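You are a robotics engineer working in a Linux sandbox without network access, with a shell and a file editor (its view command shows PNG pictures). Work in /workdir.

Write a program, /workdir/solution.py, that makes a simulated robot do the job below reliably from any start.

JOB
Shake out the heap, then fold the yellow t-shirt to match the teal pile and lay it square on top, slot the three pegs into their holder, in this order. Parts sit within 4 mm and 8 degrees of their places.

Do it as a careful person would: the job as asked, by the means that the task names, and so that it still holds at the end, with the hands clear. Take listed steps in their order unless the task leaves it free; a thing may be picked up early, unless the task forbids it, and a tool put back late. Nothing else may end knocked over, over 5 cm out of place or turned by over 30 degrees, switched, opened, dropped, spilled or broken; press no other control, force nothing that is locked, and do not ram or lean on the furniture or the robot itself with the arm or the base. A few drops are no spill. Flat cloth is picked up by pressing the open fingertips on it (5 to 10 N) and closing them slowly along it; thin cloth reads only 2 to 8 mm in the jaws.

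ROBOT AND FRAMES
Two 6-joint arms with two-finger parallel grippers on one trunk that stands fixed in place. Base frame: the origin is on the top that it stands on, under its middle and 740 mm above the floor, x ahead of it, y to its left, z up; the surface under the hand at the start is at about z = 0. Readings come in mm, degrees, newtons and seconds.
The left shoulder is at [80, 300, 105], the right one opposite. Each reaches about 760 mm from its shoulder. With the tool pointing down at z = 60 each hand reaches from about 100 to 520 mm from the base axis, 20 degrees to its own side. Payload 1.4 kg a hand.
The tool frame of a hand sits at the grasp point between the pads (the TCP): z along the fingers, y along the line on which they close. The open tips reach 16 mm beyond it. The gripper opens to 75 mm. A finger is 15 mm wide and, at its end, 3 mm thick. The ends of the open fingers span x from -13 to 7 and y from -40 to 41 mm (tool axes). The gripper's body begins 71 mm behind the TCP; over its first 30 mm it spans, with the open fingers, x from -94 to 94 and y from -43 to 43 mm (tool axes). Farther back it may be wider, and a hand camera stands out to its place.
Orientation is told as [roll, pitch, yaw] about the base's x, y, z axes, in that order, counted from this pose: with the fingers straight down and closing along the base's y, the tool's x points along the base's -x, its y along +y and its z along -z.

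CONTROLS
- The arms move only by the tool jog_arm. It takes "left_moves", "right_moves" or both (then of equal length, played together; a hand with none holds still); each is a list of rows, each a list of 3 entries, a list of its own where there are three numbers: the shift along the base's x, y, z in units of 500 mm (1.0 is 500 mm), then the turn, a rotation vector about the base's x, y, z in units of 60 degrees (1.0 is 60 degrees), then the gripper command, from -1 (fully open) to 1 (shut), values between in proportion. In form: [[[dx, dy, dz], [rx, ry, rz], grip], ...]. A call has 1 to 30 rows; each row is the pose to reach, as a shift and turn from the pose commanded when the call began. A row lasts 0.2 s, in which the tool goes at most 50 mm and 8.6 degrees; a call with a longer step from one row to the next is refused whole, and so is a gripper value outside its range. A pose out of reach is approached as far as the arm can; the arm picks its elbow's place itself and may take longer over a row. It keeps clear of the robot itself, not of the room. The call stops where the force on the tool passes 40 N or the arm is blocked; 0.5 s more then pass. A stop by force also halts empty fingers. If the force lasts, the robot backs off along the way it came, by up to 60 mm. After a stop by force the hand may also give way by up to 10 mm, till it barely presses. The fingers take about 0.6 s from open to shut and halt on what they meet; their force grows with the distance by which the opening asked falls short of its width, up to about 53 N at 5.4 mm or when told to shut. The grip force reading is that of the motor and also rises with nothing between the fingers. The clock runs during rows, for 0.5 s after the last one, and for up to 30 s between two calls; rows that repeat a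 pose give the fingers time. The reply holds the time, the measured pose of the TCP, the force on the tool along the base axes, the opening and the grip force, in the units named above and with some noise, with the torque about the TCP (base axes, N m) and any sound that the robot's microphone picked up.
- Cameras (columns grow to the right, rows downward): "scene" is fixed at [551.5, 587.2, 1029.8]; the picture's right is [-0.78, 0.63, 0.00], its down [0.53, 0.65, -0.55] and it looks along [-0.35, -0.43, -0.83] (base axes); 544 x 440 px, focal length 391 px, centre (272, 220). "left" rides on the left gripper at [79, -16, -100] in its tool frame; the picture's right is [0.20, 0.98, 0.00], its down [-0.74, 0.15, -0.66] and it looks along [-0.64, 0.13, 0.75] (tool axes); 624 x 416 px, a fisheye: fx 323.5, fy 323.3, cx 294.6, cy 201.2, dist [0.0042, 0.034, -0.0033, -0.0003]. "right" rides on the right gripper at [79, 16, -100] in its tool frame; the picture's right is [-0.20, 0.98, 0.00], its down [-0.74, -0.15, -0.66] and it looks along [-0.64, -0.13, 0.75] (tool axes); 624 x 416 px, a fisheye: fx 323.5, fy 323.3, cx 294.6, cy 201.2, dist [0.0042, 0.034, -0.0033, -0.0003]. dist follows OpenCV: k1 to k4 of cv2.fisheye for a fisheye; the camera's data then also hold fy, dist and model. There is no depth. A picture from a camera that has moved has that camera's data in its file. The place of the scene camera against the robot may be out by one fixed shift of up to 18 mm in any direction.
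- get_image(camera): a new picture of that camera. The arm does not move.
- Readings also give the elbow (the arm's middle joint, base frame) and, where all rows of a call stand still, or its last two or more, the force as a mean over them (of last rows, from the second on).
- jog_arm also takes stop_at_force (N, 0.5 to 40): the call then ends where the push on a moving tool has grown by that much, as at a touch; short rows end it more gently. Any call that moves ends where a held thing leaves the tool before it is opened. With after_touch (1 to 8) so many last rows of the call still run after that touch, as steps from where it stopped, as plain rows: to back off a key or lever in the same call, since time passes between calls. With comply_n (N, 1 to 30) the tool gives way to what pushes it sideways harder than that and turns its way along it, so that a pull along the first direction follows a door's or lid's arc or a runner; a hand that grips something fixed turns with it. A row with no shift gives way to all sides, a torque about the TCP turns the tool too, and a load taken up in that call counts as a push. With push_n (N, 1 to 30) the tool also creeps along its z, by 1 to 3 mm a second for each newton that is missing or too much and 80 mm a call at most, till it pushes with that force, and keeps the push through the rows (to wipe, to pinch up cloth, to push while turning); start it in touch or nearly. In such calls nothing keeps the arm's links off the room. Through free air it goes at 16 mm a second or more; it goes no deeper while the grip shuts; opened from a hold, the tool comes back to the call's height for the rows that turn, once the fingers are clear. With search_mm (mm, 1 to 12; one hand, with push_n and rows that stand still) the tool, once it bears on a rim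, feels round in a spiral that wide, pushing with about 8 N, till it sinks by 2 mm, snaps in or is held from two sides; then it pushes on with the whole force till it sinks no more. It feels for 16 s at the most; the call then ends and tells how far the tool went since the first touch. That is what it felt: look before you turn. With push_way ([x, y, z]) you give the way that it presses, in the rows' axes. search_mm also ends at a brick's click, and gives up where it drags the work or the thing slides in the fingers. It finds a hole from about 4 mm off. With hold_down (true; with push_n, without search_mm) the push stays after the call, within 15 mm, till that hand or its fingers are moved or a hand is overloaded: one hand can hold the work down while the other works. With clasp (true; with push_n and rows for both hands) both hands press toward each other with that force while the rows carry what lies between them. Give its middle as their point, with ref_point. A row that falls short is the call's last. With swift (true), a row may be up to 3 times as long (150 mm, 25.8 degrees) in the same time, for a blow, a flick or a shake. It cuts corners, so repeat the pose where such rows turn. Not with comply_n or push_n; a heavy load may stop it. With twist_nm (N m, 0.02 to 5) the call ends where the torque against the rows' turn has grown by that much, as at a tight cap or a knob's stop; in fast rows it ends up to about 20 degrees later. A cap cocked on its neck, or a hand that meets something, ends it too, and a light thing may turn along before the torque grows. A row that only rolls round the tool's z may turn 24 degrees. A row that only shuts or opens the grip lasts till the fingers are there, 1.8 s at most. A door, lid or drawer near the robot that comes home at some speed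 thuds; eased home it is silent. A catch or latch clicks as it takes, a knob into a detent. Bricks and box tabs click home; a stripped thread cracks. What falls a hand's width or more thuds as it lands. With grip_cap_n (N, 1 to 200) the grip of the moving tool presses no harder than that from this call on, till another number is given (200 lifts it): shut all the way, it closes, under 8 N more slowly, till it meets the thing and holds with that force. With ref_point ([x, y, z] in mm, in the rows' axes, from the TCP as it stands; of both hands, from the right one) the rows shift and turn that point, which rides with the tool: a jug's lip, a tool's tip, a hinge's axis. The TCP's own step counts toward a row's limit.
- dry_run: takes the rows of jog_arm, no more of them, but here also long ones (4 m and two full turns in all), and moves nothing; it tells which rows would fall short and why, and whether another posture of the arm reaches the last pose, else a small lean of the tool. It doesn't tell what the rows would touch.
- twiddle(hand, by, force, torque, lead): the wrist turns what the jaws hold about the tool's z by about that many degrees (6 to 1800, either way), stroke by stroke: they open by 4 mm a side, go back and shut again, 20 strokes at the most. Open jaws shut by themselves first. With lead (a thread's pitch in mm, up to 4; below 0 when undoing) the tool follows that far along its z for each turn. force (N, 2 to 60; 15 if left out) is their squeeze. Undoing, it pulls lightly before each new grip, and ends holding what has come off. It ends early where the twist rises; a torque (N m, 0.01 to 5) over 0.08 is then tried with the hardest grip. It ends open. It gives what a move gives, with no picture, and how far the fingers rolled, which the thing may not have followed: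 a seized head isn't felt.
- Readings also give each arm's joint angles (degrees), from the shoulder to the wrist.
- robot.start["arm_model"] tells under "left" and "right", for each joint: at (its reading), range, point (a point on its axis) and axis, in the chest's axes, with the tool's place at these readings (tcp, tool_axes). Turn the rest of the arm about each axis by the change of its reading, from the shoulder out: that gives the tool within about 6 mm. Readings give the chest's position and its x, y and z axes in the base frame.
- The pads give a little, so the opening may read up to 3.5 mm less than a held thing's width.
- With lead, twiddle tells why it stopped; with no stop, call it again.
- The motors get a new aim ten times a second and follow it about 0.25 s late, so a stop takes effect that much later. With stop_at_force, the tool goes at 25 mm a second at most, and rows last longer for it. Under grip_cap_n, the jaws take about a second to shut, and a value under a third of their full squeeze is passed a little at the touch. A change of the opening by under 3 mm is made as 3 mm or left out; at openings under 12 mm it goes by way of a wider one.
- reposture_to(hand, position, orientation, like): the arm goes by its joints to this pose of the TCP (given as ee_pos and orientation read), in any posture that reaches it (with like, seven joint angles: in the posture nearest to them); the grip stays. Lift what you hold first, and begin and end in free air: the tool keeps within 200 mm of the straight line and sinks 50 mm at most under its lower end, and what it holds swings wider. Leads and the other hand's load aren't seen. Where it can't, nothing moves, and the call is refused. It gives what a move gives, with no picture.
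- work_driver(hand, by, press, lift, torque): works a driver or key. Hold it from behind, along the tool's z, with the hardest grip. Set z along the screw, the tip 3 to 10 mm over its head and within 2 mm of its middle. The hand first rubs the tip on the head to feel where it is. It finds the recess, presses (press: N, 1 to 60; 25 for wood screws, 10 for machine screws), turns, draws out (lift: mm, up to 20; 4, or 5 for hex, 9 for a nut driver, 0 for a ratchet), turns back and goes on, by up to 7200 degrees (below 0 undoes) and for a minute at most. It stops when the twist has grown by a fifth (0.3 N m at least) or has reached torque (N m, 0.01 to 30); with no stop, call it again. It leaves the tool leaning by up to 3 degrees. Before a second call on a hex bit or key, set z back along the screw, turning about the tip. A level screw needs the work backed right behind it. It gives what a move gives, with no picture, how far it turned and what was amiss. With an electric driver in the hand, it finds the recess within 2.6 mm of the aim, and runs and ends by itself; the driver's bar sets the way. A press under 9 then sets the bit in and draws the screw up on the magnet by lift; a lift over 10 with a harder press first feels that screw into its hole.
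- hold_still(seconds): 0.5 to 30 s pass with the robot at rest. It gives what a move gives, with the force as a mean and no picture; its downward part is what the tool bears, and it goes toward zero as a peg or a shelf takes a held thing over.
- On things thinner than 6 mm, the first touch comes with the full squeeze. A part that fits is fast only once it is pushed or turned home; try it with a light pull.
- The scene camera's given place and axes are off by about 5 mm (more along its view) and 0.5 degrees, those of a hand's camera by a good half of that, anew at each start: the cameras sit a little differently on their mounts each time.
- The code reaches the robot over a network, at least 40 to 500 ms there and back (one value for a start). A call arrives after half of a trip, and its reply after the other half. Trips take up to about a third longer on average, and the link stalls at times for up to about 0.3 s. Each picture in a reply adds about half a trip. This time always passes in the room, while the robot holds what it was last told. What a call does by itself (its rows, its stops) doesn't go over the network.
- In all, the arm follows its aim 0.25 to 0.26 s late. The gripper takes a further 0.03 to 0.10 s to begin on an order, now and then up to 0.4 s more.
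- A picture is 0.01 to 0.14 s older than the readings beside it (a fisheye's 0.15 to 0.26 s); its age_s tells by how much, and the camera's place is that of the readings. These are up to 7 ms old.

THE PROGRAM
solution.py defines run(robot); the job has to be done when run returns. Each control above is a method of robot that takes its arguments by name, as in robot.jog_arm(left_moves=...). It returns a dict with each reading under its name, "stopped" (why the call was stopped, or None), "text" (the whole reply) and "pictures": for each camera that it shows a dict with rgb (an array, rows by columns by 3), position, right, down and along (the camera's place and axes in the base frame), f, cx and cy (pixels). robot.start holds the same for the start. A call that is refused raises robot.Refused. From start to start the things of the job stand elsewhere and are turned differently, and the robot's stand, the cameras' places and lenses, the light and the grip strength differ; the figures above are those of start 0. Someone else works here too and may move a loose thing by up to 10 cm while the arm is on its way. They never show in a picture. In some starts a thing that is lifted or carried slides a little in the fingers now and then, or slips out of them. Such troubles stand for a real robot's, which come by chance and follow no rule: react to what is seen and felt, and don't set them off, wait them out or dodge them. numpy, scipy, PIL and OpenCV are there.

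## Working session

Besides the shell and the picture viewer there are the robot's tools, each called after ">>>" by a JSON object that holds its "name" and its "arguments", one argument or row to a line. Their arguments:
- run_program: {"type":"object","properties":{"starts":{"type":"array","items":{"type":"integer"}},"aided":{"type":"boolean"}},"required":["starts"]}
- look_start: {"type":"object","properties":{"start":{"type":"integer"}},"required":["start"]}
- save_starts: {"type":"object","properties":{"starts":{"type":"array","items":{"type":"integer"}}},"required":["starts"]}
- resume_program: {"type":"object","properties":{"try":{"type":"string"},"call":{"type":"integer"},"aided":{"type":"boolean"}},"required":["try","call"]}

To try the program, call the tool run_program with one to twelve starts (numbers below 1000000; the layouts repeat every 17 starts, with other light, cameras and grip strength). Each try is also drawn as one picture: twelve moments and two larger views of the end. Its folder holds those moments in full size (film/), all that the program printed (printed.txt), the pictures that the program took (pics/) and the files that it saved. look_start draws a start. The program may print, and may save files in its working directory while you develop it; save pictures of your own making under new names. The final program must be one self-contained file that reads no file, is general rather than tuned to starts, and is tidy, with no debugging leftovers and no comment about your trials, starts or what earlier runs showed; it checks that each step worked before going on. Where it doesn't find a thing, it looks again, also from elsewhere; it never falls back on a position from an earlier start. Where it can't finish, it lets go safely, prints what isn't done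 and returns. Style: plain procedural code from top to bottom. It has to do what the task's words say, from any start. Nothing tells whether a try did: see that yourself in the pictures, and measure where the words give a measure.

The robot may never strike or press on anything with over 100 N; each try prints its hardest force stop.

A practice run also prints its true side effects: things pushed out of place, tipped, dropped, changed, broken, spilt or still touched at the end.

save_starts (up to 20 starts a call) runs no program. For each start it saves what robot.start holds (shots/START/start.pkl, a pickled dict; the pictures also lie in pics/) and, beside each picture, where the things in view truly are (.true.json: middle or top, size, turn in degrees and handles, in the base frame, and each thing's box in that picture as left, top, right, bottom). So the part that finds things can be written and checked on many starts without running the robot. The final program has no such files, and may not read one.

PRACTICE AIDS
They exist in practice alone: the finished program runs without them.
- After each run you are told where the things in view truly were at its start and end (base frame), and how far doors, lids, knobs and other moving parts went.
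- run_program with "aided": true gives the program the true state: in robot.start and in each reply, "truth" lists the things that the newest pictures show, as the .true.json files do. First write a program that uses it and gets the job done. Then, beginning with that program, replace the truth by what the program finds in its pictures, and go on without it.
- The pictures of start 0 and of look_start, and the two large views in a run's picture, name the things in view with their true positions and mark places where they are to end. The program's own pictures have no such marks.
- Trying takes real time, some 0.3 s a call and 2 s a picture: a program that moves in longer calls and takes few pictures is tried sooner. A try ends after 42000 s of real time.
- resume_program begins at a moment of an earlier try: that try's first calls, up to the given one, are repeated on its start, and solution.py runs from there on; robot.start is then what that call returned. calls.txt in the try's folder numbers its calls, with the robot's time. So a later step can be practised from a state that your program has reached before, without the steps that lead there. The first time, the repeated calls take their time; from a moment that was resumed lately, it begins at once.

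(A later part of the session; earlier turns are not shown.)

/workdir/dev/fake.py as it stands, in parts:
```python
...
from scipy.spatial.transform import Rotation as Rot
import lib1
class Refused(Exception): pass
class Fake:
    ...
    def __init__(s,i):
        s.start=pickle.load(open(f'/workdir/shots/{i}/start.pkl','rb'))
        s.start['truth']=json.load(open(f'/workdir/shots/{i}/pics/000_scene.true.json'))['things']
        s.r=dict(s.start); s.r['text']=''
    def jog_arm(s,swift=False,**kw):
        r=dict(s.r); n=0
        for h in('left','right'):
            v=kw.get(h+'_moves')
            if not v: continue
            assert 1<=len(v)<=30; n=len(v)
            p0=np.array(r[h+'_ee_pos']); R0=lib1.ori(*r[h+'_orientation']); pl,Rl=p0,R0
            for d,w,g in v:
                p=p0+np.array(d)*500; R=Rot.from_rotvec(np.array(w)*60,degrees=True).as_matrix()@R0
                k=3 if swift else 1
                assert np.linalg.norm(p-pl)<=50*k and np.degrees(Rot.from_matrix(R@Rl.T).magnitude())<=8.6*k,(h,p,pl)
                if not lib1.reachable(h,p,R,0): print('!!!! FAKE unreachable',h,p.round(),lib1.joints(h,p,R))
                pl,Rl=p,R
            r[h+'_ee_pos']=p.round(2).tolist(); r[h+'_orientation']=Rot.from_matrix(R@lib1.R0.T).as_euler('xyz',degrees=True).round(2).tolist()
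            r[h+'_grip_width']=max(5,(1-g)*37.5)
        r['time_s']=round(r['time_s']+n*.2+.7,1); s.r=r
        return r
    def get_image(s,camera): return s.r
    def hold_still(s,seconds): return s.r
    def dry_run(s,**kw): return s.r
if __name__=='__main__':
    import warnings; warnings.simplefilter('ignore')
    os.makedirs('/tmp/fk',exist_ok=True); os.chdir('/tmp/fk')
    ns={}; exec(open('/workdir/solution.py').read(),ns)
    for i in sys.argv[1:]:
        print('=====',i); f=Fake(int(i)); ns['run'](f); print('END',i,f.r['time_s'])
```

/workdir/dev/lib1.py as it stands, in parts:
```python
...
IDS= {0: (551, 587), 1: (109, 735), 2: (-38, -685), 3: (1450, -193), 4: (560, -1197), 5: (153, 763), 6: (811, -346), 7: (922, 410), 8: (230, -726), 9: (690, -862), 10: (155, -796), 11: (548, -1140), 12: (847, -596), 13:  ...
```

View /tmp/a.png

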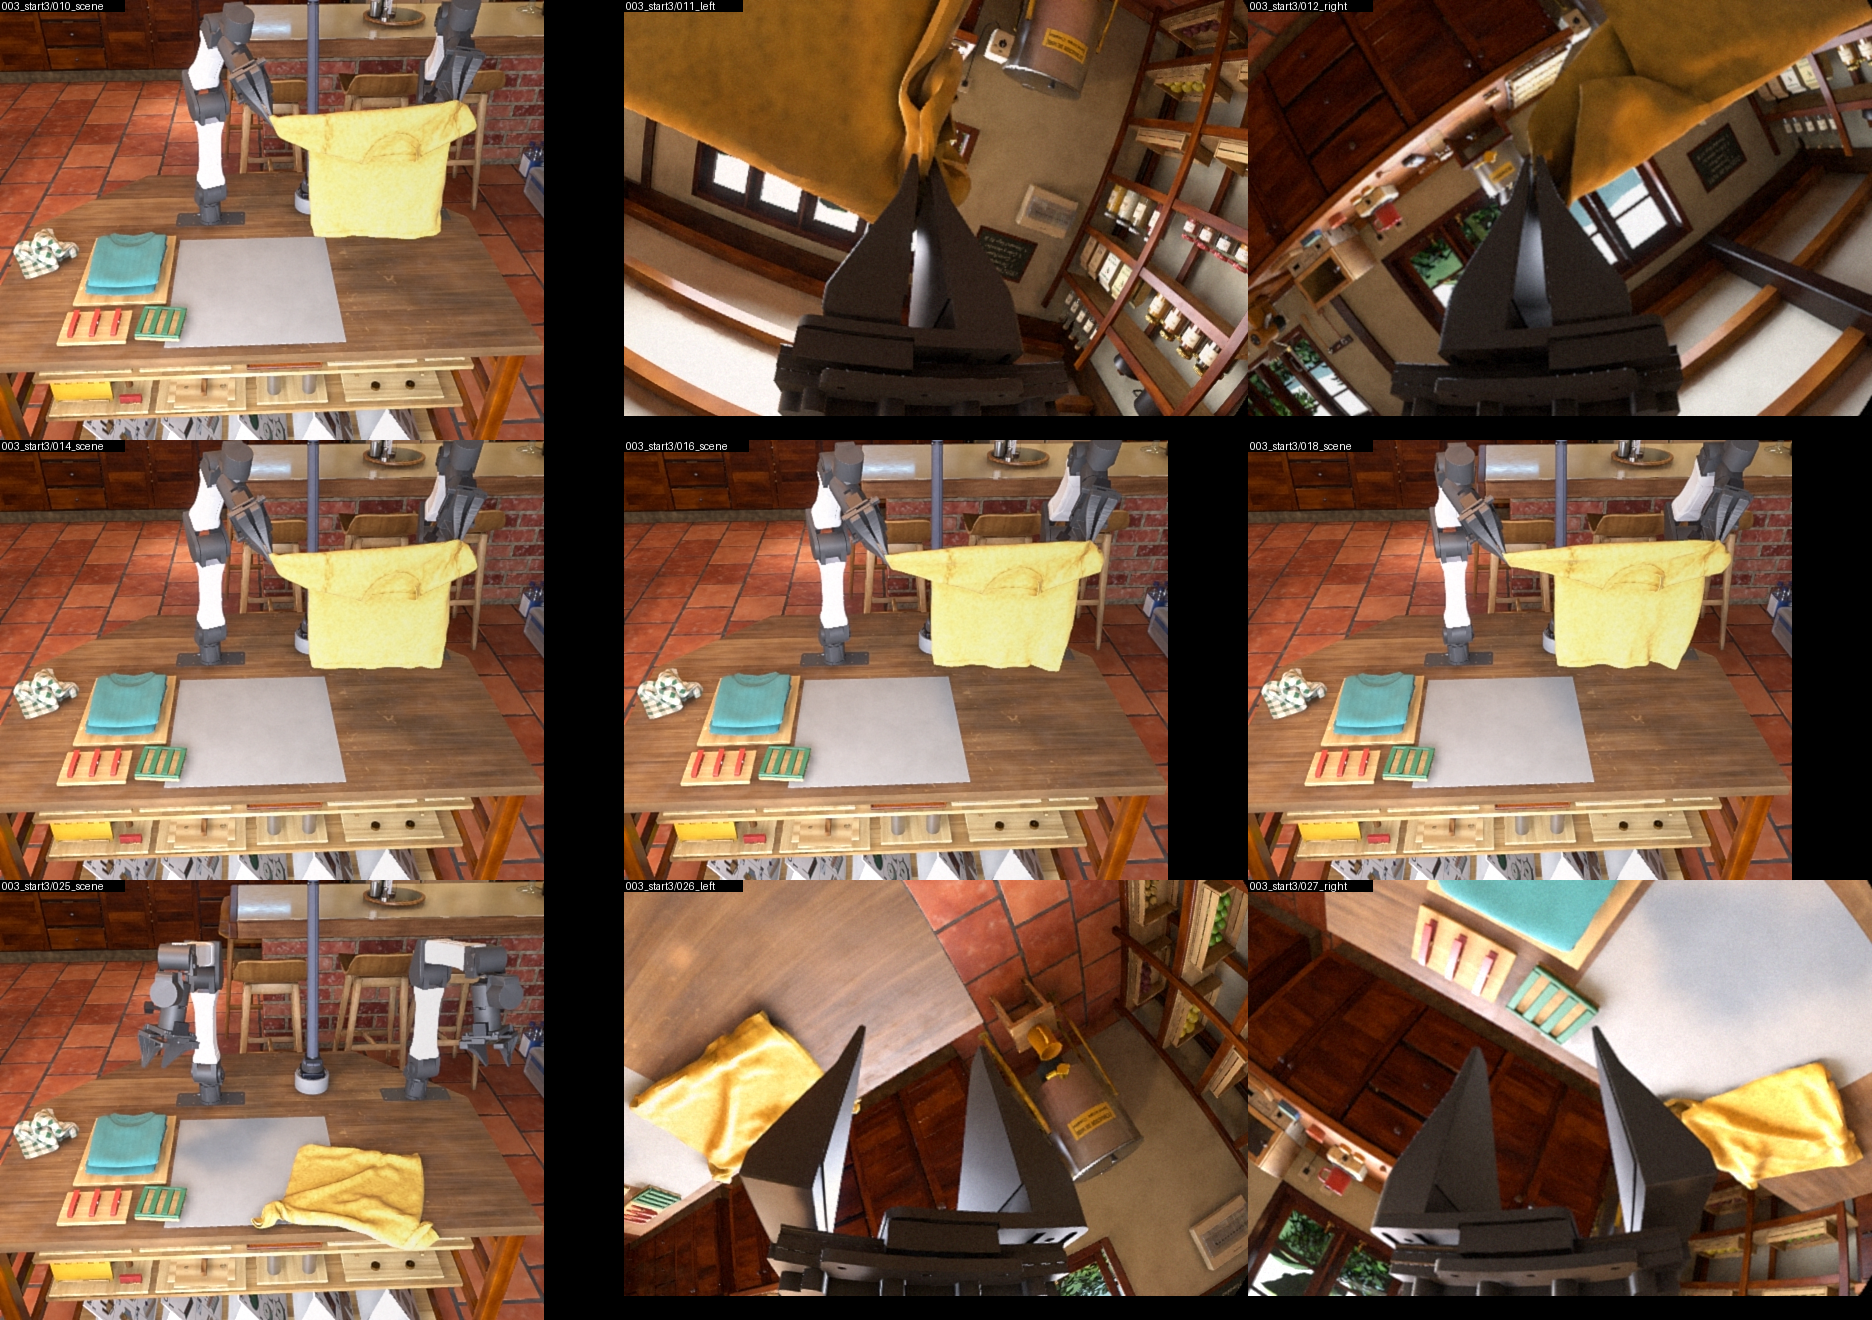

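```bash
cd /workdir/dev; cat > cam.py <<'EOF'
import json, numpy as np, cv2
from scipy.spatial.transform import Rotation as Rot
def load(path):
    p=json.load(open(path[:-4]+'.json'))
    for k in('position','right','down','along','dist'):
        if k in p: p[k]=np.array(p[k],float)
    p['rgb']=cv2.imread(path)[:,:,::-1].copy(); return p
def project(c,P):
    P=np.asarray(P,float); q=(P-c['position'])@np.array([c['right'],c['down'],c['along']]).T
    if 'dist' in c:
        r=np.hypot(q[...,0],q[...,1])+1e-9; th=np.arctan2(r,q[...,2]); k=c['dist']; t2=th*th
        s=th*(1+t2*(k[0]+t2*(k[1]+t2*(k[2]+t2*k[3]))))/r
    else: s=1/np.maximum(q[...,2],1)
    return np.stack([c['cx']+c['f']*q[...,0]*s,c['cy']+c.get('fy',c['f'])*q[...,1]*s],-1)
def rays(c,uv):
    uv=np.asarray(uv,float); x=(uv[...,0]-c['cx'])/c['f']; y=(uv[...,1]-c['cy'])/c.get('fy',c['f'])
    if 'dist' in c:
        d=np.hypot(x,y)+1e-9; th=d.copy(); k=c['dist']
        for _ in range(8):
            t2=th*th; th=d/(1+t2*(k[0]+t2*(k[1]+t2*(k[2]+t2*k[3]))))
        q=np.stack([x/d*np.sin(th),y/d*np.sin(th),np.cos(th)],-1)
    else: q=np.stack([x,y,np.ones_like(x)],-1)
    return q@np.array([c['right'],c['down'],c['along']])
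def onplane(c,uv,z=0):
    d=rays(c,uv); return c['position']+d*((z-c['position'][2])/d[...,2])[...,None]
def ortho(c,z=0,x=(50,650),y=(-450,450),res=1.):
    X,Y=np.meshgrid(np.arange(x[1],x[0],-res),np.arange(y[1],y[0],-res),indexing='ij')
    uv=project(c,np.stack([X,Y,np.full_like(X,z)],-1)).astype(np.float32)
    return cv2.remap(c['rgb'],uv[...,0],uv[...,1],cv2.INTER_CUBIC)
def corners(t,z):
    a=np.radians(t['yaw']); u=np.array([np.cos(a),np.sin(a),0])*t['size'][0]/2; v=np.array([-np.sin(a),np.cos(a),0])*t['size'][1]/2
    c=np.array([*t['centre'][:2],z]); return np.array([c+u+v,c+u-v,c-u-v,c-u+v])
def overlay(c,truth):
    im=c['rgb'].copy()
    for t in truth:
        if 'size' in t and t['centre'][2]>0:
            C=corners(t,t['foot_top_z'][1]); L=np.concatenate([np.linspace(C[i],C[(i+1)%4],10) for i in range(4)])
            cv2.polylines(im,[(project(c,L)*16).astype(np.int32)],True,(255,0,255),1,cv2.LINE_AA,4)
    return im
EOF
python3 - <<'EOF'
import sys; sys.path.insert(0,'/workdir/dev')
from cam import *; import glob,pickle
F=sorted(glob.glob('/workdir/runs/003_start9/pics/*right.png'))[1:]
log=[l for c,l in pickle.load(open('/workdir/runs/003_start9/log.pkl','rb')) if c=='right']
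T=json.load(open('/workdir/shots/9/pics/000_scene.true.json'))['things']
ims=[overlay(load(F[i]),T) for i in (0,1,4,6,7,11)]
cv2.imwrite('/tmp/a.png',np.vstack([np.hstack(ims[:3]),np.hstack(ims[3:])])[:,:,::-1])
EOF
grep -v TRUTH ../runs/003_start9/printed.txt | paste - - | awk '{$4="";$5="";print}' | cut -c1-170 | sed -n 7,24p
```

```text
over t 14.5   wall 56 right [499.2, -590.2, 77.0] [-10.2, -15.5, 2.1] F [-6.0, 2.6, -2.0] w 36.0 0.0
down t 15.8   wall 63 right [493.6, -585.2, 30.7] [-7.6, -11.1, 0.7] F [2.2, -1.5, 0.9] w 36.0 0.0
close t 17.3   wall 72 right [495.0, -586.3, 30.2] [-7.7, -11.3, 0.5] F [5.3, -3.7, 3.6] w 12.2 53.6
up t 18.4   wall 81 right [497.1, -585.6, 77.1] [-10.0, -15.0, 1.2] F [-5.6, 2.4, -0.3] w 12.2 53.3
over t 20.3   wall 92 right [496.4, -395.2, 79.1] [-1.1, -3.7, 0.3] F [-6.4, 2.3, -0.9] w 11.9 54.0
over t 21.8   wall 101 right [495.5, -395.5, 46.4] [0.0, 0.0, 0.0] F [-6.5, 2.6, -1.0] w 11.9 53.8
down t 23.3   in row 1 (right hand): the force on the tool changed by as much as was asked; the commanded pose now lies on the row's line, as far along as the tool got wa
open t 24.4   wall 117 right [496.0, -395.2, 41.6] [0.0, 0.0, -0.1] F [-6.6, 1.2, -0.7] w 24.1 0.0
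up t 25.5   wall 123 right [497.2, -393.3, 84.9] [-0.9, -4.7, 0.2] F [6.3, -2.0, 1.3] w 24.1 0.1
over t 27.9   wall 133 right [298.0, -252.0, 61.8] [0.1, 0.1, -0.2] F [2.8, 0.2, 0.8] w 40.0 0.1
near t 28.8   wall 136 right [302.4, -249.6, 30.5] [-0.1, -0.2, 0.1] F [-0.4, -1.6, 0.9] w 40.0 0.1
touch t 30.5   in row 1 (right hand): the force on the tool changed by as much as was asked; the commanded pose now lies on the row's line, as far along as the tool got w
press t 32.6   wall 151 right [301.7, -250.2, 15.8] [-0.1, -0.3, 0.1] F [1.7, -0.1, 7.9] w 40.0 0.1
up t 33.5   wall 154 right [299.7, -250.4, 57.5] [0.0, 0.2, -0.1] F [0.1, 0.5, -2.1] w 40.0 0.0
over t 34.9   wall 158 right [450.7, -200.9, 60.8] [0.2, -0.3, 0.0] F [-5.1, -1.9, -0.9] w 40.0 0.2
near t 35.8   wall 161 right [448.2, -199.0, 31.0] [-0.1, 0.3, 0.3] F [-4.5, -1.1, -0.3] w 40.0 0.0
touch t 37.5   in row 1 (right hand): the force on the tool changed by as much as was asked; the commanded pose now lies on the row's line, as far along as the tool got w
press t 39.7   wall 175 right [449.8, -200.0, 15.3] [0.0, 0.1, 0.0] F [2.7, 1.0, 6.4] w 40.0 0.0
```

View /tmp/a.png

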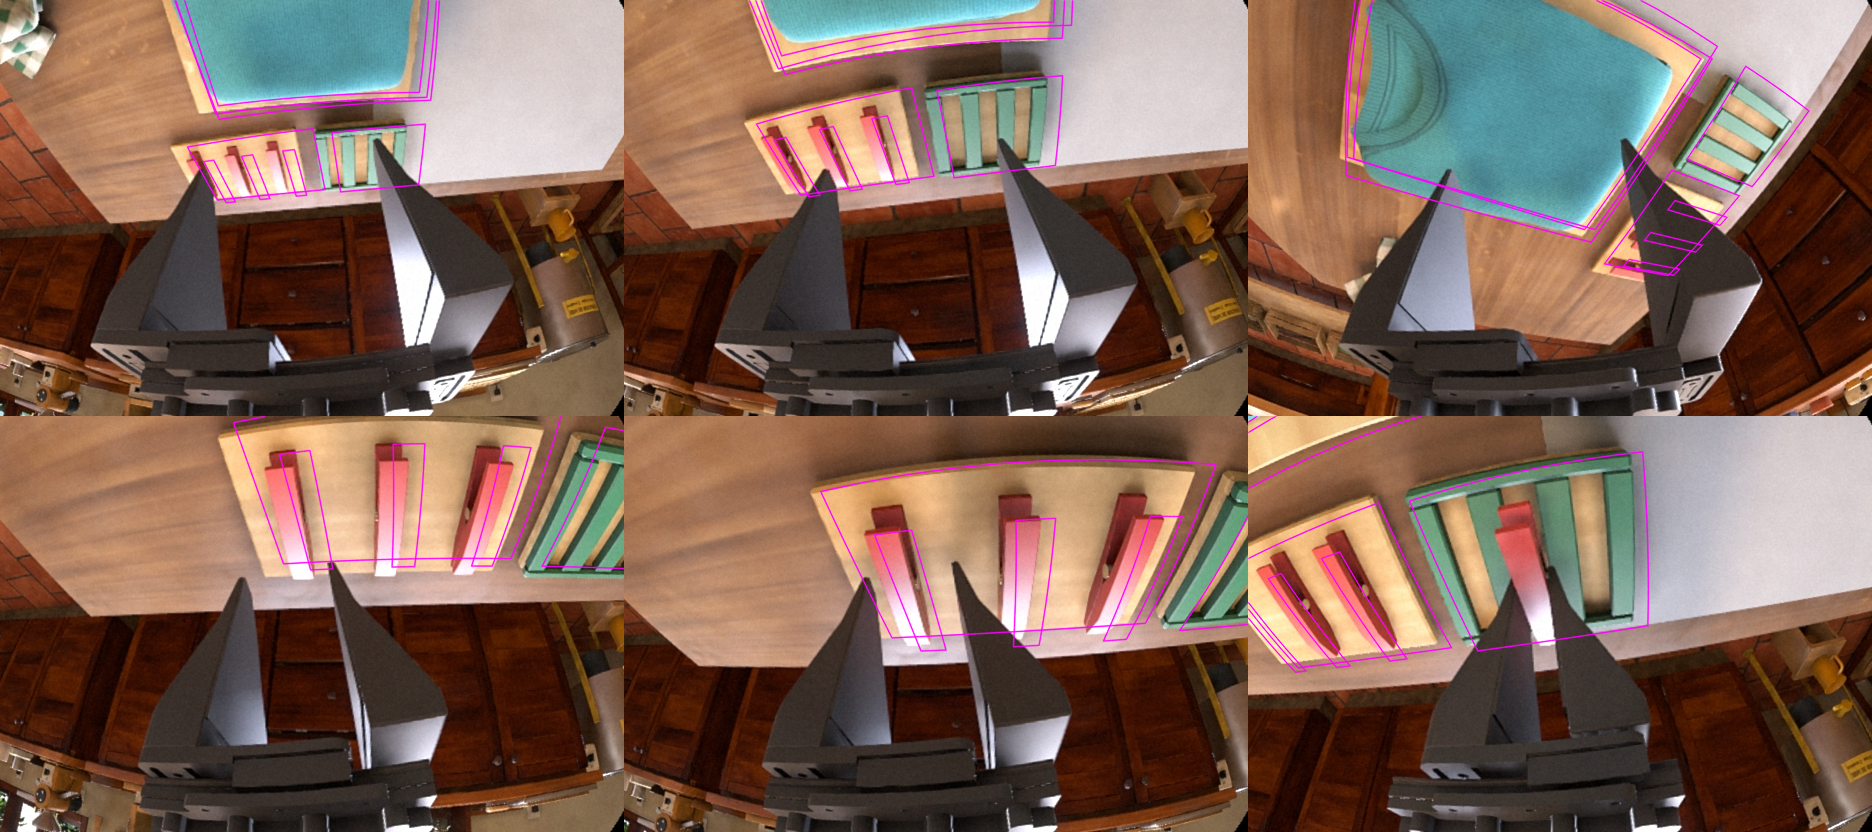

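```bash
cd /workdir/dev; cat > lib2.py <<'EOF'
import time, pickle
import numpy as np
import cv2
from scipy.spatial.transform import Rotation as Rot
R0=np.diag([-1.,1,-1])
ST={}
HANDS=('left','right'); SIDE={'left':1,'right':-1}
BASE={'left':np.array([60.,300.]),'right':np.array([60.,-300.])}
TIP=np.array([-3.,0,16])
def log(*a):
    with open('log.txt','a') as f: print(*a,file=f)
def unit(v): v=np.asarray(v,float); return v/(np.linalg.norm(v)+1e-12)
def at(p,z): return np.array([p[0],p[1],z],float)
def ori(roll,pitch,yaw): return Rot.from_euler('xyz',[roll,pitch,yaw],degrees=True).as_matrix()@R0
def tilt(v): return Rot.from_rotvec([v[1],-v[0],0],degrees=True).as_matrix()
def pose(h):
    r=ST['r']; R=ori(*r[h+'_orientation']); return np.array(r[h+'_ee_pos'],float)+R@TIP, R
def joints(h,p,R):
    w=np.asarray(p,float)-R@(TIP+np.array([43.5,0,166.5]))
    d=w[:2]-BASE[h]; az=np.arctan2(d[1],d[0])
    e=np.array([np.cos(az),np.sin(az),0]); n=np.array([-e[1],e[0],0]); z=R[:,2]
    a=np.arctan2(z@e,z[2])%(2*np.pi)
    side=np.arcsin(np.clip(z@n,-1,1))
    r=np.hypot(*d)-20-73.9*np.sin(a); hh=w[2]-105-73.9*np.cos(a)
    D=np.hypot(r,hh); c=(D*D-264**2-252.2**2)/(2*264*252.2)
    if abs(c)>1: return None
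    b=np.arccos(c); q2=np.arctan2(r,hh)-np.arctan2(252.2*np.sin(b),264+252.2*np.cos(b))
    x0=e*np.cos(a)-np.array([0,0,1])*np.sin(a)
    roll=np.arctan2(np.cross(x0,R[:,0])@z,x0@R[:,0])
    return np.degrees([az,q2,b+np.radians(13.77),a-q2-b-np.radians(13.77),side,roll])
def reachable(h,p,R,m=3):
    q=joints(h,p,R)
    return q is not None and abs(q[0])<140 and -88+m<q[1]<118-m and 28<q[2]<175-m and abs(q[3])<88-m and abs(q[4])<88-m and abs(q[5])<118-m
def lean_to_reach(h,p,R,m=3):
    e=unit(p[:2]-BASE[h])
    for k in range(0,110):
        for t in (k,-k):
            if reachable(h,p,tilt(e*t)@R,m): return tilt(e*t)@R
    log('UNREACHABLE',h,np.round(p))
    return R
def aim(h,p,yaw,lean=(0,0)): return lean_to_reach(h,np.asarray(p,float),tilt(lean)@ori(0,0,yaw),4)
def yaw_for(h,p,d):
    az=np.degrees(np.arctan2(*(np.asarray(p[:2])-BASE[h])[::-1]))
    return az+(np.degrees(np.arctan2(d[1],d[0]))-90-az+90)%180-90
def init(robot):
    ST['robot']=robot; ST['r']=robot.start; ST['w']={'left':75,'right':75}; ST['t0']=time.time(); ST['log']=[]
    ST['truth']=robot.start.get('truth',[]); ST['n']=0
def note(r,tag='',hands=HANDS):
    ST['r']=r; ST['n']+=1
    extra=[l for l in r['text'].split('\n') if not l.startswith(('time_s','left_','right_','chest','stop')) and 'allow a turn' not in l]
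    log('#%d'%ST['n'],tag,'t',r['time_s'],'wall %.0f'%(time.time()-ST['t0']),r['stopped'] or '',extra or '')
    for h in hands:
        log('   ',h,pose(h)[0].round(1),r[h+'_orientation'],'F',r[h+'_wrist_force'],'w',r[h+'_grip_width'],r[h+'_grip_force'])
    return r
def play(tag,rows,**kw):
    n=max(len(v) for v in rows.values())
    for s in range(0,n,30):
        a={}
        for h,v in rows.items():
            v=v+[v[-1]]*(n-len(v))
            p0,Rc=pose(h) if s==0 else v[s-1][:2]
            a[h+'_moves']=[[list((p-R@TIP-p0+Rc@TIP)/500),list(Rot.from_matrix(R@Rc.T).as_rotvec(degrees=True)/60),float(np.clip(1-2*w/75,-1,1))] for p,R,w in v[s:s+30]]
            ST['w'][h]=v[min(s+30,n)-1][2]
        r=note(ST['robot'].jog_arm(**a,**kw),tag,list(rows))
        if r['stopped']: break
    return r
def slerp(Ra,Rb,t): return Rot.from_rotvec(Rot.from_matrix(Rb@Ra.T).as_rotvec()*t).as_matrix()@Ra
def retime(dense,speed,turn):
    n=len(next(iter(dense.values())))
    cost=np.zeros(n)
    for v in dense.values():
        P=np.array([x[0]-x[1]@TIP for x in v]); Q=Rot.from_matrix([x[1] for x in v])
        cost[1:]=np.maximum(cost[1:],np.maximum(np.linalg.norm(np.diff(P,axis=0),axis=1)/speed,np.degrees((Q[1:]*Q[:-1].inv()).magnitude())/turn))
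    s=np.cumsum(cost+1e-6); m=max(1,int(np.ceil(s[-1])))
    u=np.interp(np.linspace(0,s[-1],m+1)[1:],s,np.arange(n))
    out={}
    for h,v in dense.items():
        out[h]=[]
        for x in u:
            i=min(int(x),n-2); f=x-i
            out[h].append((v[i][0]*(1-f)+v[i+1][0]*f,slerp(v[i][1],v[i+1][1],f)))
    return out
def go(tag,W,speed=48,turn=8.2,hold=0,grip=None,**kw):
    dense={}
    for h,way in W.items():
        if isinstance(way,tuple): way=[way]
        pts=[pose(h)]
        for p,R in way:
            p=np.array(p,float); pts.append((p,pts[-1][1] if R is None else aim(h,p,R) if np.isscalar(R) else R))
        dense[h]=[pts[0]]
        for (pa,Ra),(pb,Rb) in zip(pts,pts[1:]):
            for t in np.linspace(0,1,9)[1:]:
                p=pa+(pb-pa)*t; dense[h].append((p,lean_to_reach(h,p,slerp(Ra,Rb,t),2)))
    if kw.get('swift'): speed,turn=speed*2.5,turn*2.5
    rows=retime(dense,speed,turn)
    return play(tag,{h:[(p,R,ST['w'][h] if grip is None else grip) for p,R in v+[v[-1]]*hold] for h,v in rows.items()},**kw)
def jaws(tag,hands,*widths,**kw):
    return play(tag,{h:[(*pose(h),w) for w in widths] for h in hands},**kw)
def look(tag,*cams):
    out={}
    for c in cams:
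        r=ST['robot'].get_image(camera=c); out[c]=r['pictures'][c]; ST['n']+=1
        ST['log'].append((tag,c,{k:v for k,v in r.items() if k not in('pictures','text')},out[c]))
        cv2.imwrite('v%03d_%s_%s.jpg'%(ST['n'],tag,c),out[c]['rgb'][:,:,::-1],[1,93])
        if 'truth' in r and c==cams[0]:
            for t in r['truth']:
                if 'yellow' in t['name']:
                    ST['truth']=r['truth']
                    log('  TRUTH',tag,{k:np.round(v,2).tolist() for k,v in t.items() if k not in('name','box')})
    return out
def dump(): pickle.dump(ST['log'],open('log.pkl','wb'))
def truth(name): return [t for t in ST['truth'] if name in t['name']]
def shake(hands,vec,n=2):
    rows={}
    for h in hands:
        p,R=pose(h)
        rows[h]=[(p+np.array(vec,float),R,0),(p,R,0)]*n
    return play('shake',rows,swift=True)
def which(robot):
    k=robot.start['pictures']['scene']['position']
    return min(IDS,key=lambda i:np.hypot(IDS[i][0]-k[0],IDS[i][1]-k[1]))
EOF
tail -1 lib1.py > ids.py
sed -i 's/import lib1/import lib2 as lib1/; s/lib1.reachable(h,p,R,0)/lib1.reachable(h,p+R@lib1.TIP,R,0)/' fake.py
python3 - <<'EOF'
s=open('/workdir/dev/fake.py').read()
s=s.replace("def get_image(s,camera): return s.r","""def get_image(s,camera):
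        r=dict(s.r)
        if r['time_s']>10:
            r['truth']=[dict(t) for t in r['truth']]
            t=[t for t in r['truth'] if 'yellow' in t['name']][0]
            far=s.far
            t['own_corners']=[[545,140,2],[545,-140,2],[235,215,2],[235,-215,2]] if far else [[160,140,2],[160,-140,2],[470,215,2],[470,-215,2]]
            t['neck']=[165,0,2] if far else [540,0,2]
        return r""").replace("s.r=dict(s.start);","s.far=i not in(1,4,8,12,13,15,16); s.r=dict(s.start);").replace("print('=====',i);","print('=====',i); open('log.txt','w');").replace("print('END',i,f.r['time_s'])","print('END',i,f.r['time_s']); os.system('grep UNREACH log.txt|head -5')")
open('/workdir/dev/fake.py','w').write(s)
EOF
cat > e3.py <<'EOF'
V={}
def pinch(tag,tg,w,inside,hover=45,mode=None):
    """tg: hand -> (edge point, inward direction, yaw or None, lean)."""
    mode=mode or V['pinch']; C={}; R={}; D={}
    for h,(p,d,yaw,lean) in tg.items():
        D[h]=at(unit(d[:2]),0); C[h]=at(p,0)+D[h]*(inside-w/2)
        R[h]=aim(h,C[h],yaw_for(h,p,d) if yaw is None else yaw,lean)
    go(tag+' over',{h:[(at(C[h],max(hover,min(pose(h)[0][2],110))),lean_to_reach(h,at(C[h],110),R[h])),(at(C[h],hover),lean_to_reach(h,at(C[h],hover),R[h]))] for h in tg},grip=w,swift=True)
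    go('down',{h:(at(C[h],3 if mode!='pos' else -1),R[h]) for h in tg},speed=30)
    look(tag+'-down',*tg)
    P={h:pose(h) for h in tg}
    if mode=='one':
        play('close',{h:[(*P[h],w),(*P[h],w),(*P[h],0)] for h in tg},push_n=6)
    else:
        ws=[w,w,w*.67,w*.33,0,0] if mode=='push' else [w*.67,w*.33,0,0]
        play('close',{h:[(P[h][0]+D[h]*((w-x)/2+.3*k),P[h][1],x) for k,x in enumerate(ws)] for h in tg},**({'push_n':6} if mode=='push' else {}))
    look(tag+'-shut',*tg)
    return R
def tension():
    u=unit(pose('left')[0]-pose('right')[0]); r=ST['r']
    return (np.array(r['right_wrist_force'])-np.array(r['left_wrist_force']))@u/2
def span(): return np.linalg.norm(pose('left')[0]-pose('right')[0])
def both(x,half,z,yaw,lean=(0,0)): return {h:((x,SIDE[h]*half,z),aim(h,(x,SIDE[h]*half,z),yaw[h],(lean[0],-SIDE[h]*lean[1]))) for h in HANDS}
def chain(*steps): return {h:[s[h] for s in steps] for h in steps[0]}
def park(): go('park',{h:[(pose(h)[0]+(0,0,70),None),((230,SIDE[h]*400,190),-SIDE[h]*45)] for h in HANDS},swift=True)
def lay(half,yaw,length,x0,way):
    z0=length+25
    steps=[both(x0-way*25,half,z0,yaw)]+[both(x0+way*s,half,z,yaw) for s,z in ((70,length-50),(length*.6+35,length*.4),(length-15,35),(length,12))]
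    go('to lay',steps[0]); go('lay',chain(*steps[1:]))
def shirt(): return truth('yellow')[0]
def frame():
    t=shirt(); c=np.array(t['own_corners'])[:,:2]; hc=c[:2].mean(0); n=np.array(t['neck'][:2])
    l=unit(c[0]-c[1]); l=l*np.sign(l[1]); a=np.array([l[1],-l[0]]); a=a*np.sign(a@(n-hc))
    H=dict(zip(HANDS,sorted(c[:2],key=lambda p:-p@l))); U=dict(zip(HANDS,sorted(c[2:],key=lambda p:-p@l)))
    return hc,a,l,H,U,n
def arc(tag,moves,height=.55,tip=25,end=10):
    """moves: hand -> (end point, R at pinch)."""
    W={}
    for h,(q,R) in moves.items():
        p=pose(h)[0]; d=at(q,0)-at(p,0); L=np.linalg.norm(d)/2; W[h]=[]
        for a in np.radians([30,60,90,120,150,180]):
            x=at(p,0)+d*(1-np.cos(a))/2; x[2]=end*a/np.pi+max(L*height,18)*np.sin(a)
            W[h].append((x,lean_to_reach(h,x,tilt(-unit(d[:2])*tip*a/np.pi)@R)))
    go(tag,W,speed=35)
def release(tag,hands,back=None):
    look(tag+'-held',*hands)
    jaws('open',hands,22)
    go('off',{h:(pose(h)[0]-pose(h)[1][:,2]*30+(0,0,25),None) for h in hands})
    look(tag+'-off',*hands)
def run(robot):
    init(robot); i=which(robot); V.update(VAR[i]); log(V)
    try: job()
    finally: dump()
def job():
    t=shirt(); C=np.array(t['corners'])[:,:2]; c=np.array(t['centre'][:2])
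    a,b=max(((p,q) for p in C for q in C if p[1]>q[1]),key=lambda x:np.linalg.norm(x[0]-x[1]))
    heapA=t['neck'][0]>c[0]
    pinch('heap',{'left':(a,b-a,None,(0,0)),'right':(b,a-b,None,(0,0))},36,V['deep'],hover=90,mode='push')
    yaw={'left':0,'right':0}
    go('lift',chain({h:(at(pose(h)[0],150),None) for h in HANDS},both(400,130,330,yaw)))
    half=130
    while half<240:
        half+=20; go('spread',both(400,half,330,yaw)); log('span',span(),'tension',tension())
        if tension()>6: break
    half=span()/2-8
    go('ease',both(400,half,340,yaw))
    shake(HANDS,(60,0,-40)); look('hang1','scene')
    if V['it1']=='Q': lay(half,yaw,280,520,-1)
    else: lay(half,yaw,280,210,1)
    jaws('open',HANDS,40); park(); look('it1','scene','left','right')
    hc,a,l,H,U,n=frame()
    tg={}
    for h in HANDS:
        s=SIDE[h]
        tg[h]={'x':(H[h]-s*l*14,a,yaw_for(h,(300,s*100),a),(0,0)),'d':(H[h],unit(a-s*l),None,(0,0)),'y':(H[h]+a*14,-s*l,None,(0,0))}[V['hem']]
    R=pinch('hem',tg,32,34 if V['hem']=='d' else 26)
    yaw={h:-SIDE[h]*{'x':90,'d':45,'y':0}[V['hem']] for h in HANDS}
    if V['hem']=='d' and hc[0]>n[0]: yaw={h:SIDE[h]*45 for h in HANDS}
    half=min(span()/2,135)
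    go('lift',chain({h:(at(pose(h)[0]+at(a,0)*40,120),None) for h in HANDS},both(380,half,440,yaw)))
    log('span',span(),'tension',tension())
    shake(HANDS,(60,0,-40)); look('hang2','scene')
    if heapA: lay(half,yaw,365,185,1)
    else: lay(half,yaw,365,545,-1)
    release('hem',HANDS); park(); look('it2','scene','left','right')
    hc,a,l,H,U,n=frame(); mid=(hc+n)/2; B=V['b']
    def mirror(p,s,b=B): return p-2*l*((p-mid)@l-s*b)
    for h in HANDS:
        s=SIDE[h]; o=HANDS[h=='left']
        sl=U[h]-a*V['sl']-s*l*V['sl']*.55; he=H[h]+a*18
        if V['fold']=='two':
            far,near=(sl,he) if sl[0]>he[0] else (he,sl)
            R=pinch('side',{h:(far,-s*l,None,(0,0)),o:(near,-s*l,None,(0,0))},30,24)
            arc('fold',{k:(mirror(pose(k)[0][:2],s),R[k]) for k in HANDS})
            release('side',HANDS); park()
        else:
            for name,p in (('sleeve',sl),('corner',he)):
                R=pinch(name,{h:(p,-s*l,None,(0,0))},30,24)
                arc('fold',{h:(mirror(pose(h)[0][:2],s,B if name=='sleeve' else B-V['more']),R[h])})
                release(name,[h]); look(name,'scene')
            go('park',{h:((230,s*400,190),-s*45)},swift=True)
        look('side','scene','left','right')
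VAR={
 2:dict(pinch='push',deep=26,it1='P',hem='x',fold='one',b=92,sl=30,more=10),
 3:dict(pinch='push',deep=26,it1='Q',hem='x',fold='two',b=92,sl=30,more=0),
 5:dict(pinch='one',deep=30,it1='P',hem='d',fold='one',b=92,sl=30,more=20),
 6:dict(pinch='pos',deep=22,it1='P',hem='x',fold='one',b=85,sl=60,more=0),
 7:dict(pinch='push',deep=30,it1='Q',hem='y',fold='one',b=85,sl=60,more=15),
 9:dict(pinch='one',deep=22,it1='P',hem='y',fold='two',b=82,sl=30,more=0),
 1:dict(pinch='push',deep=26,it1='P',hem='x',fold='two',b=92,sl=30,more=0),
 4:dict(pinch='push',deep=22,it1='Q',hem='x',fold='one',b=92,sl=30,more=10),
 8:dict(pinch='one',deep=30,it1='Q',hem='d',fold='two',b=82,sl=30,more=0),
 13:dict(pinch='pos',deep=26,it1='P',hem='x',fold='two',b=87,sl=50,more=0),
 15:dict(pinch='push',deep=22,it1='P',hem='y',fold='one',b=85,sl=60,more=20),
 16:dict(pinch='push',deep=30,it1='Q',hem='d',fold='one',b=85,sl=30,more=15),
}
EOF
cat lib2.py ids.py e3.py > ../solution.py; python3 fake.py 2 3 5 6 7 9 1 4 8 13 15 16 2>&1| grep -E "!!|UNR|END|Err|line" | head -40
```

```text
UNREACHABLE left [185. 242. 305.]
UNREACHABLE right [ 185. -242.  305.]
UNREACHABLE left [185. 242. 305.]
UNREACHABLE right [ 185. -242.  305.]
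UNREACHABLE left [185. 242. 305.]
UNREACHABLE right [ 185. -242.  305.]
UNREACHABLE left [185. 242. 305.]
UNREACHABLE right [ 185. -242.  305.]
!!!! FAKE unreachable right [372.  90.  19.] [4.94684693e+01 6.59298799e+01 2.29348230e+01 8.41329976e+01
!!!! FAKE unreachable right [369.  96.  19.] None
!!!! FAKE unreachable right [369.  96.  19.] None
!!!! FAKE unreachable left [196. 245. 319.] [-12.61247047 -31.61901908  77.62848553  95.31216295  -4.3104331
!!!! FAKE unreachable left [193. 245. 320.] [-15.3624861  -24.37208892  70.06794323 103.26668579  -2.14820344
!!!! FAKE unreachable left [190. 244. 321.] [-17.07673218 -17.22130928  62.84684624 111.06573023  -0.98162576
!!!! FAKE unreachable left [187. 243. 321.] [-18.22298837 -10.27496412  56.14951676 118.57748255  -0.36596399
!!!! FAKE unreachable left [185. 243. 321.] [-1.90352608e+01 -3.67889994e+00  5.02576883e+01  1.25645527e+02
!!!! FAKE unreachable left [182. 242. 321.] [-1.96412254e+01  2.35096408e+00  4.56059030e+01  1.32043133e+02
!!!! FAKE unreachable right [ 196. -245.  319.] [ 12.61247047 -31.61901908  77.62848553  95.31216295   4.3104331
!!!! FAKE unreachable right [ 193. -245.  320.] [ 15.3624861  -24.37208892  70.06794323 103.26668579   2.14820344
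!!!! FAKE unreachable right [ 190. -244.  321.] [ 17.07673218 -17.22130928  62.84684624 111.06573023   0.98162576
!!!! FAKE unreachable right [ 187. -243.  321.] [ 18.22298837 -10.27496412  56.14951676 118.57748255   0.36596399
!!!! FAKE unreachable right [ 185. -243.  321.] [ 1.90352608e+01 -3.67889994e+00  5.02576883e+01  1.25645527e+02
!!!! FAKE unreachable right [ 182. -242.  321.] [1.96412254e+01 2.35096408e+00 4.56059030e+01 1.32043133e+02
!!!! FAKE unreachable left [182. 243. 319.] [-18.8035046   -5.19998965  52.61634165 124.47889338  -0.51764075
!!!! FAKE unreachable left [182. 244. 316.] [-17.59756968 -13.0225636   60.16212806 116.67343151  -1.35768122
!!!! FAKE unreachable left [183. 244. 313.] [-15.7517458  -20.99724735  68.00845292 108.77215619  -2.75529315
!!!! FAKE unreachable left [183. 245. 310.] [-12.66533837 -29.03747377  76.01406875 100.91634179  -5.22599941
!!!! FAKE unreachable left [184. 246. 307.] [ -6.75718458 -37.0033477   84.03140129  93.43341342 -10.11704776
!!!! FAKE unreachable right [ 182. -243.  319.] [ 18.8035046   -5.19998965  52.61634165 124.47889338   0.51764075
!!!! FAKE unreachable right [ 182. -244.  316.] [ 17.59756968 -13.0225636   60.16212806 116.67343151   1.35768122
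!!!! FAKE unreachable right [ 183. -244.  313.] [ 15.7517458  -20.99724735  68.00845292 108.77215619   2.75529315
!!!! FAKE unreachable right [ 183. -245.  310.] [ 12.66533837 -29.03747377  76.01406875 100.91634179   5.22599941
!!!! FAKE unreachable right [ 184. -246.  307.] [  6.75718458 -37.0033477   84.03140129  93.43341342  10.11704776
!!!! FAKE unreachable left [522. 115.  19.] [-2.01707644e+01  6.50157482e+01  2.47186009e+01  8.32669327e+01
!!!! FAKE unreachable left [522. 115.  19.] [-2.02022112e+01  6.51317140e+01  2.44891344e+01  8.33804543e+01
!!!! FAKE unreachable right [ 522. -115.   19.] [ 2.01707644e+01  6.50157482e+01  2.47186009e+01  8.32669327e+01
!!!! FAKE unreachable right [ 522. -115.   19.] [ 2.02022112e+01  6.51317140e+01  2.44891344e+01  8.33804543e+01
END 2 76.8
!!!! FAKE unreachable right [372.  90.  19.] [4.94684693e+01 6.59298799e+01 2.29348230e+01 8.41329976e+01
!!!! FAKE unreachable right [369.  96.  19.] None
```

```bash
cd /workdir/dev; python3 - <<'EOF'
s=open('lib2.py').read()
s=s.replace("28<q[2]<175-m","20+4*m<q[2]<175-m")
open('lib2.py','w').write(s)
s=open('e3.py').read()
s=s.replace("R[h]=aim(h,C[h],yaw_for(h,p,d) if yaw is None else yaw,lean)","R[h]=aim(h,C[h],yaw_for(h,p,d) if yaw is None else yaw,lean); R[h]=lean_to_reach(h,C[h]+D[h]*w/2,R[h],4)")
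s=s.replace("lay(half,yaw,280,210,1)","lay(half,yaw,270,245,1)").replace("while half<240","while half<210")
open('e3.py','w').write(s)
EOF
cat lib2.py ids.py e3.py > ../solution.py; python3 fake.py 2 3 5 6 7 9 1 4 8 13 15 16 2>&1| grep -E "!!|UNR|END|Err|line" | cut -c1-100| head -40
```

```text
END 2 72.2
END 3 58.6
END 5 72.0
END 6 70.2
END 7 72.8
END 9 57.4
END 1 57.8
END 4 72.2
END 8 58.4
END 13 56.6
END 15 72.6
END 16 74.4
```

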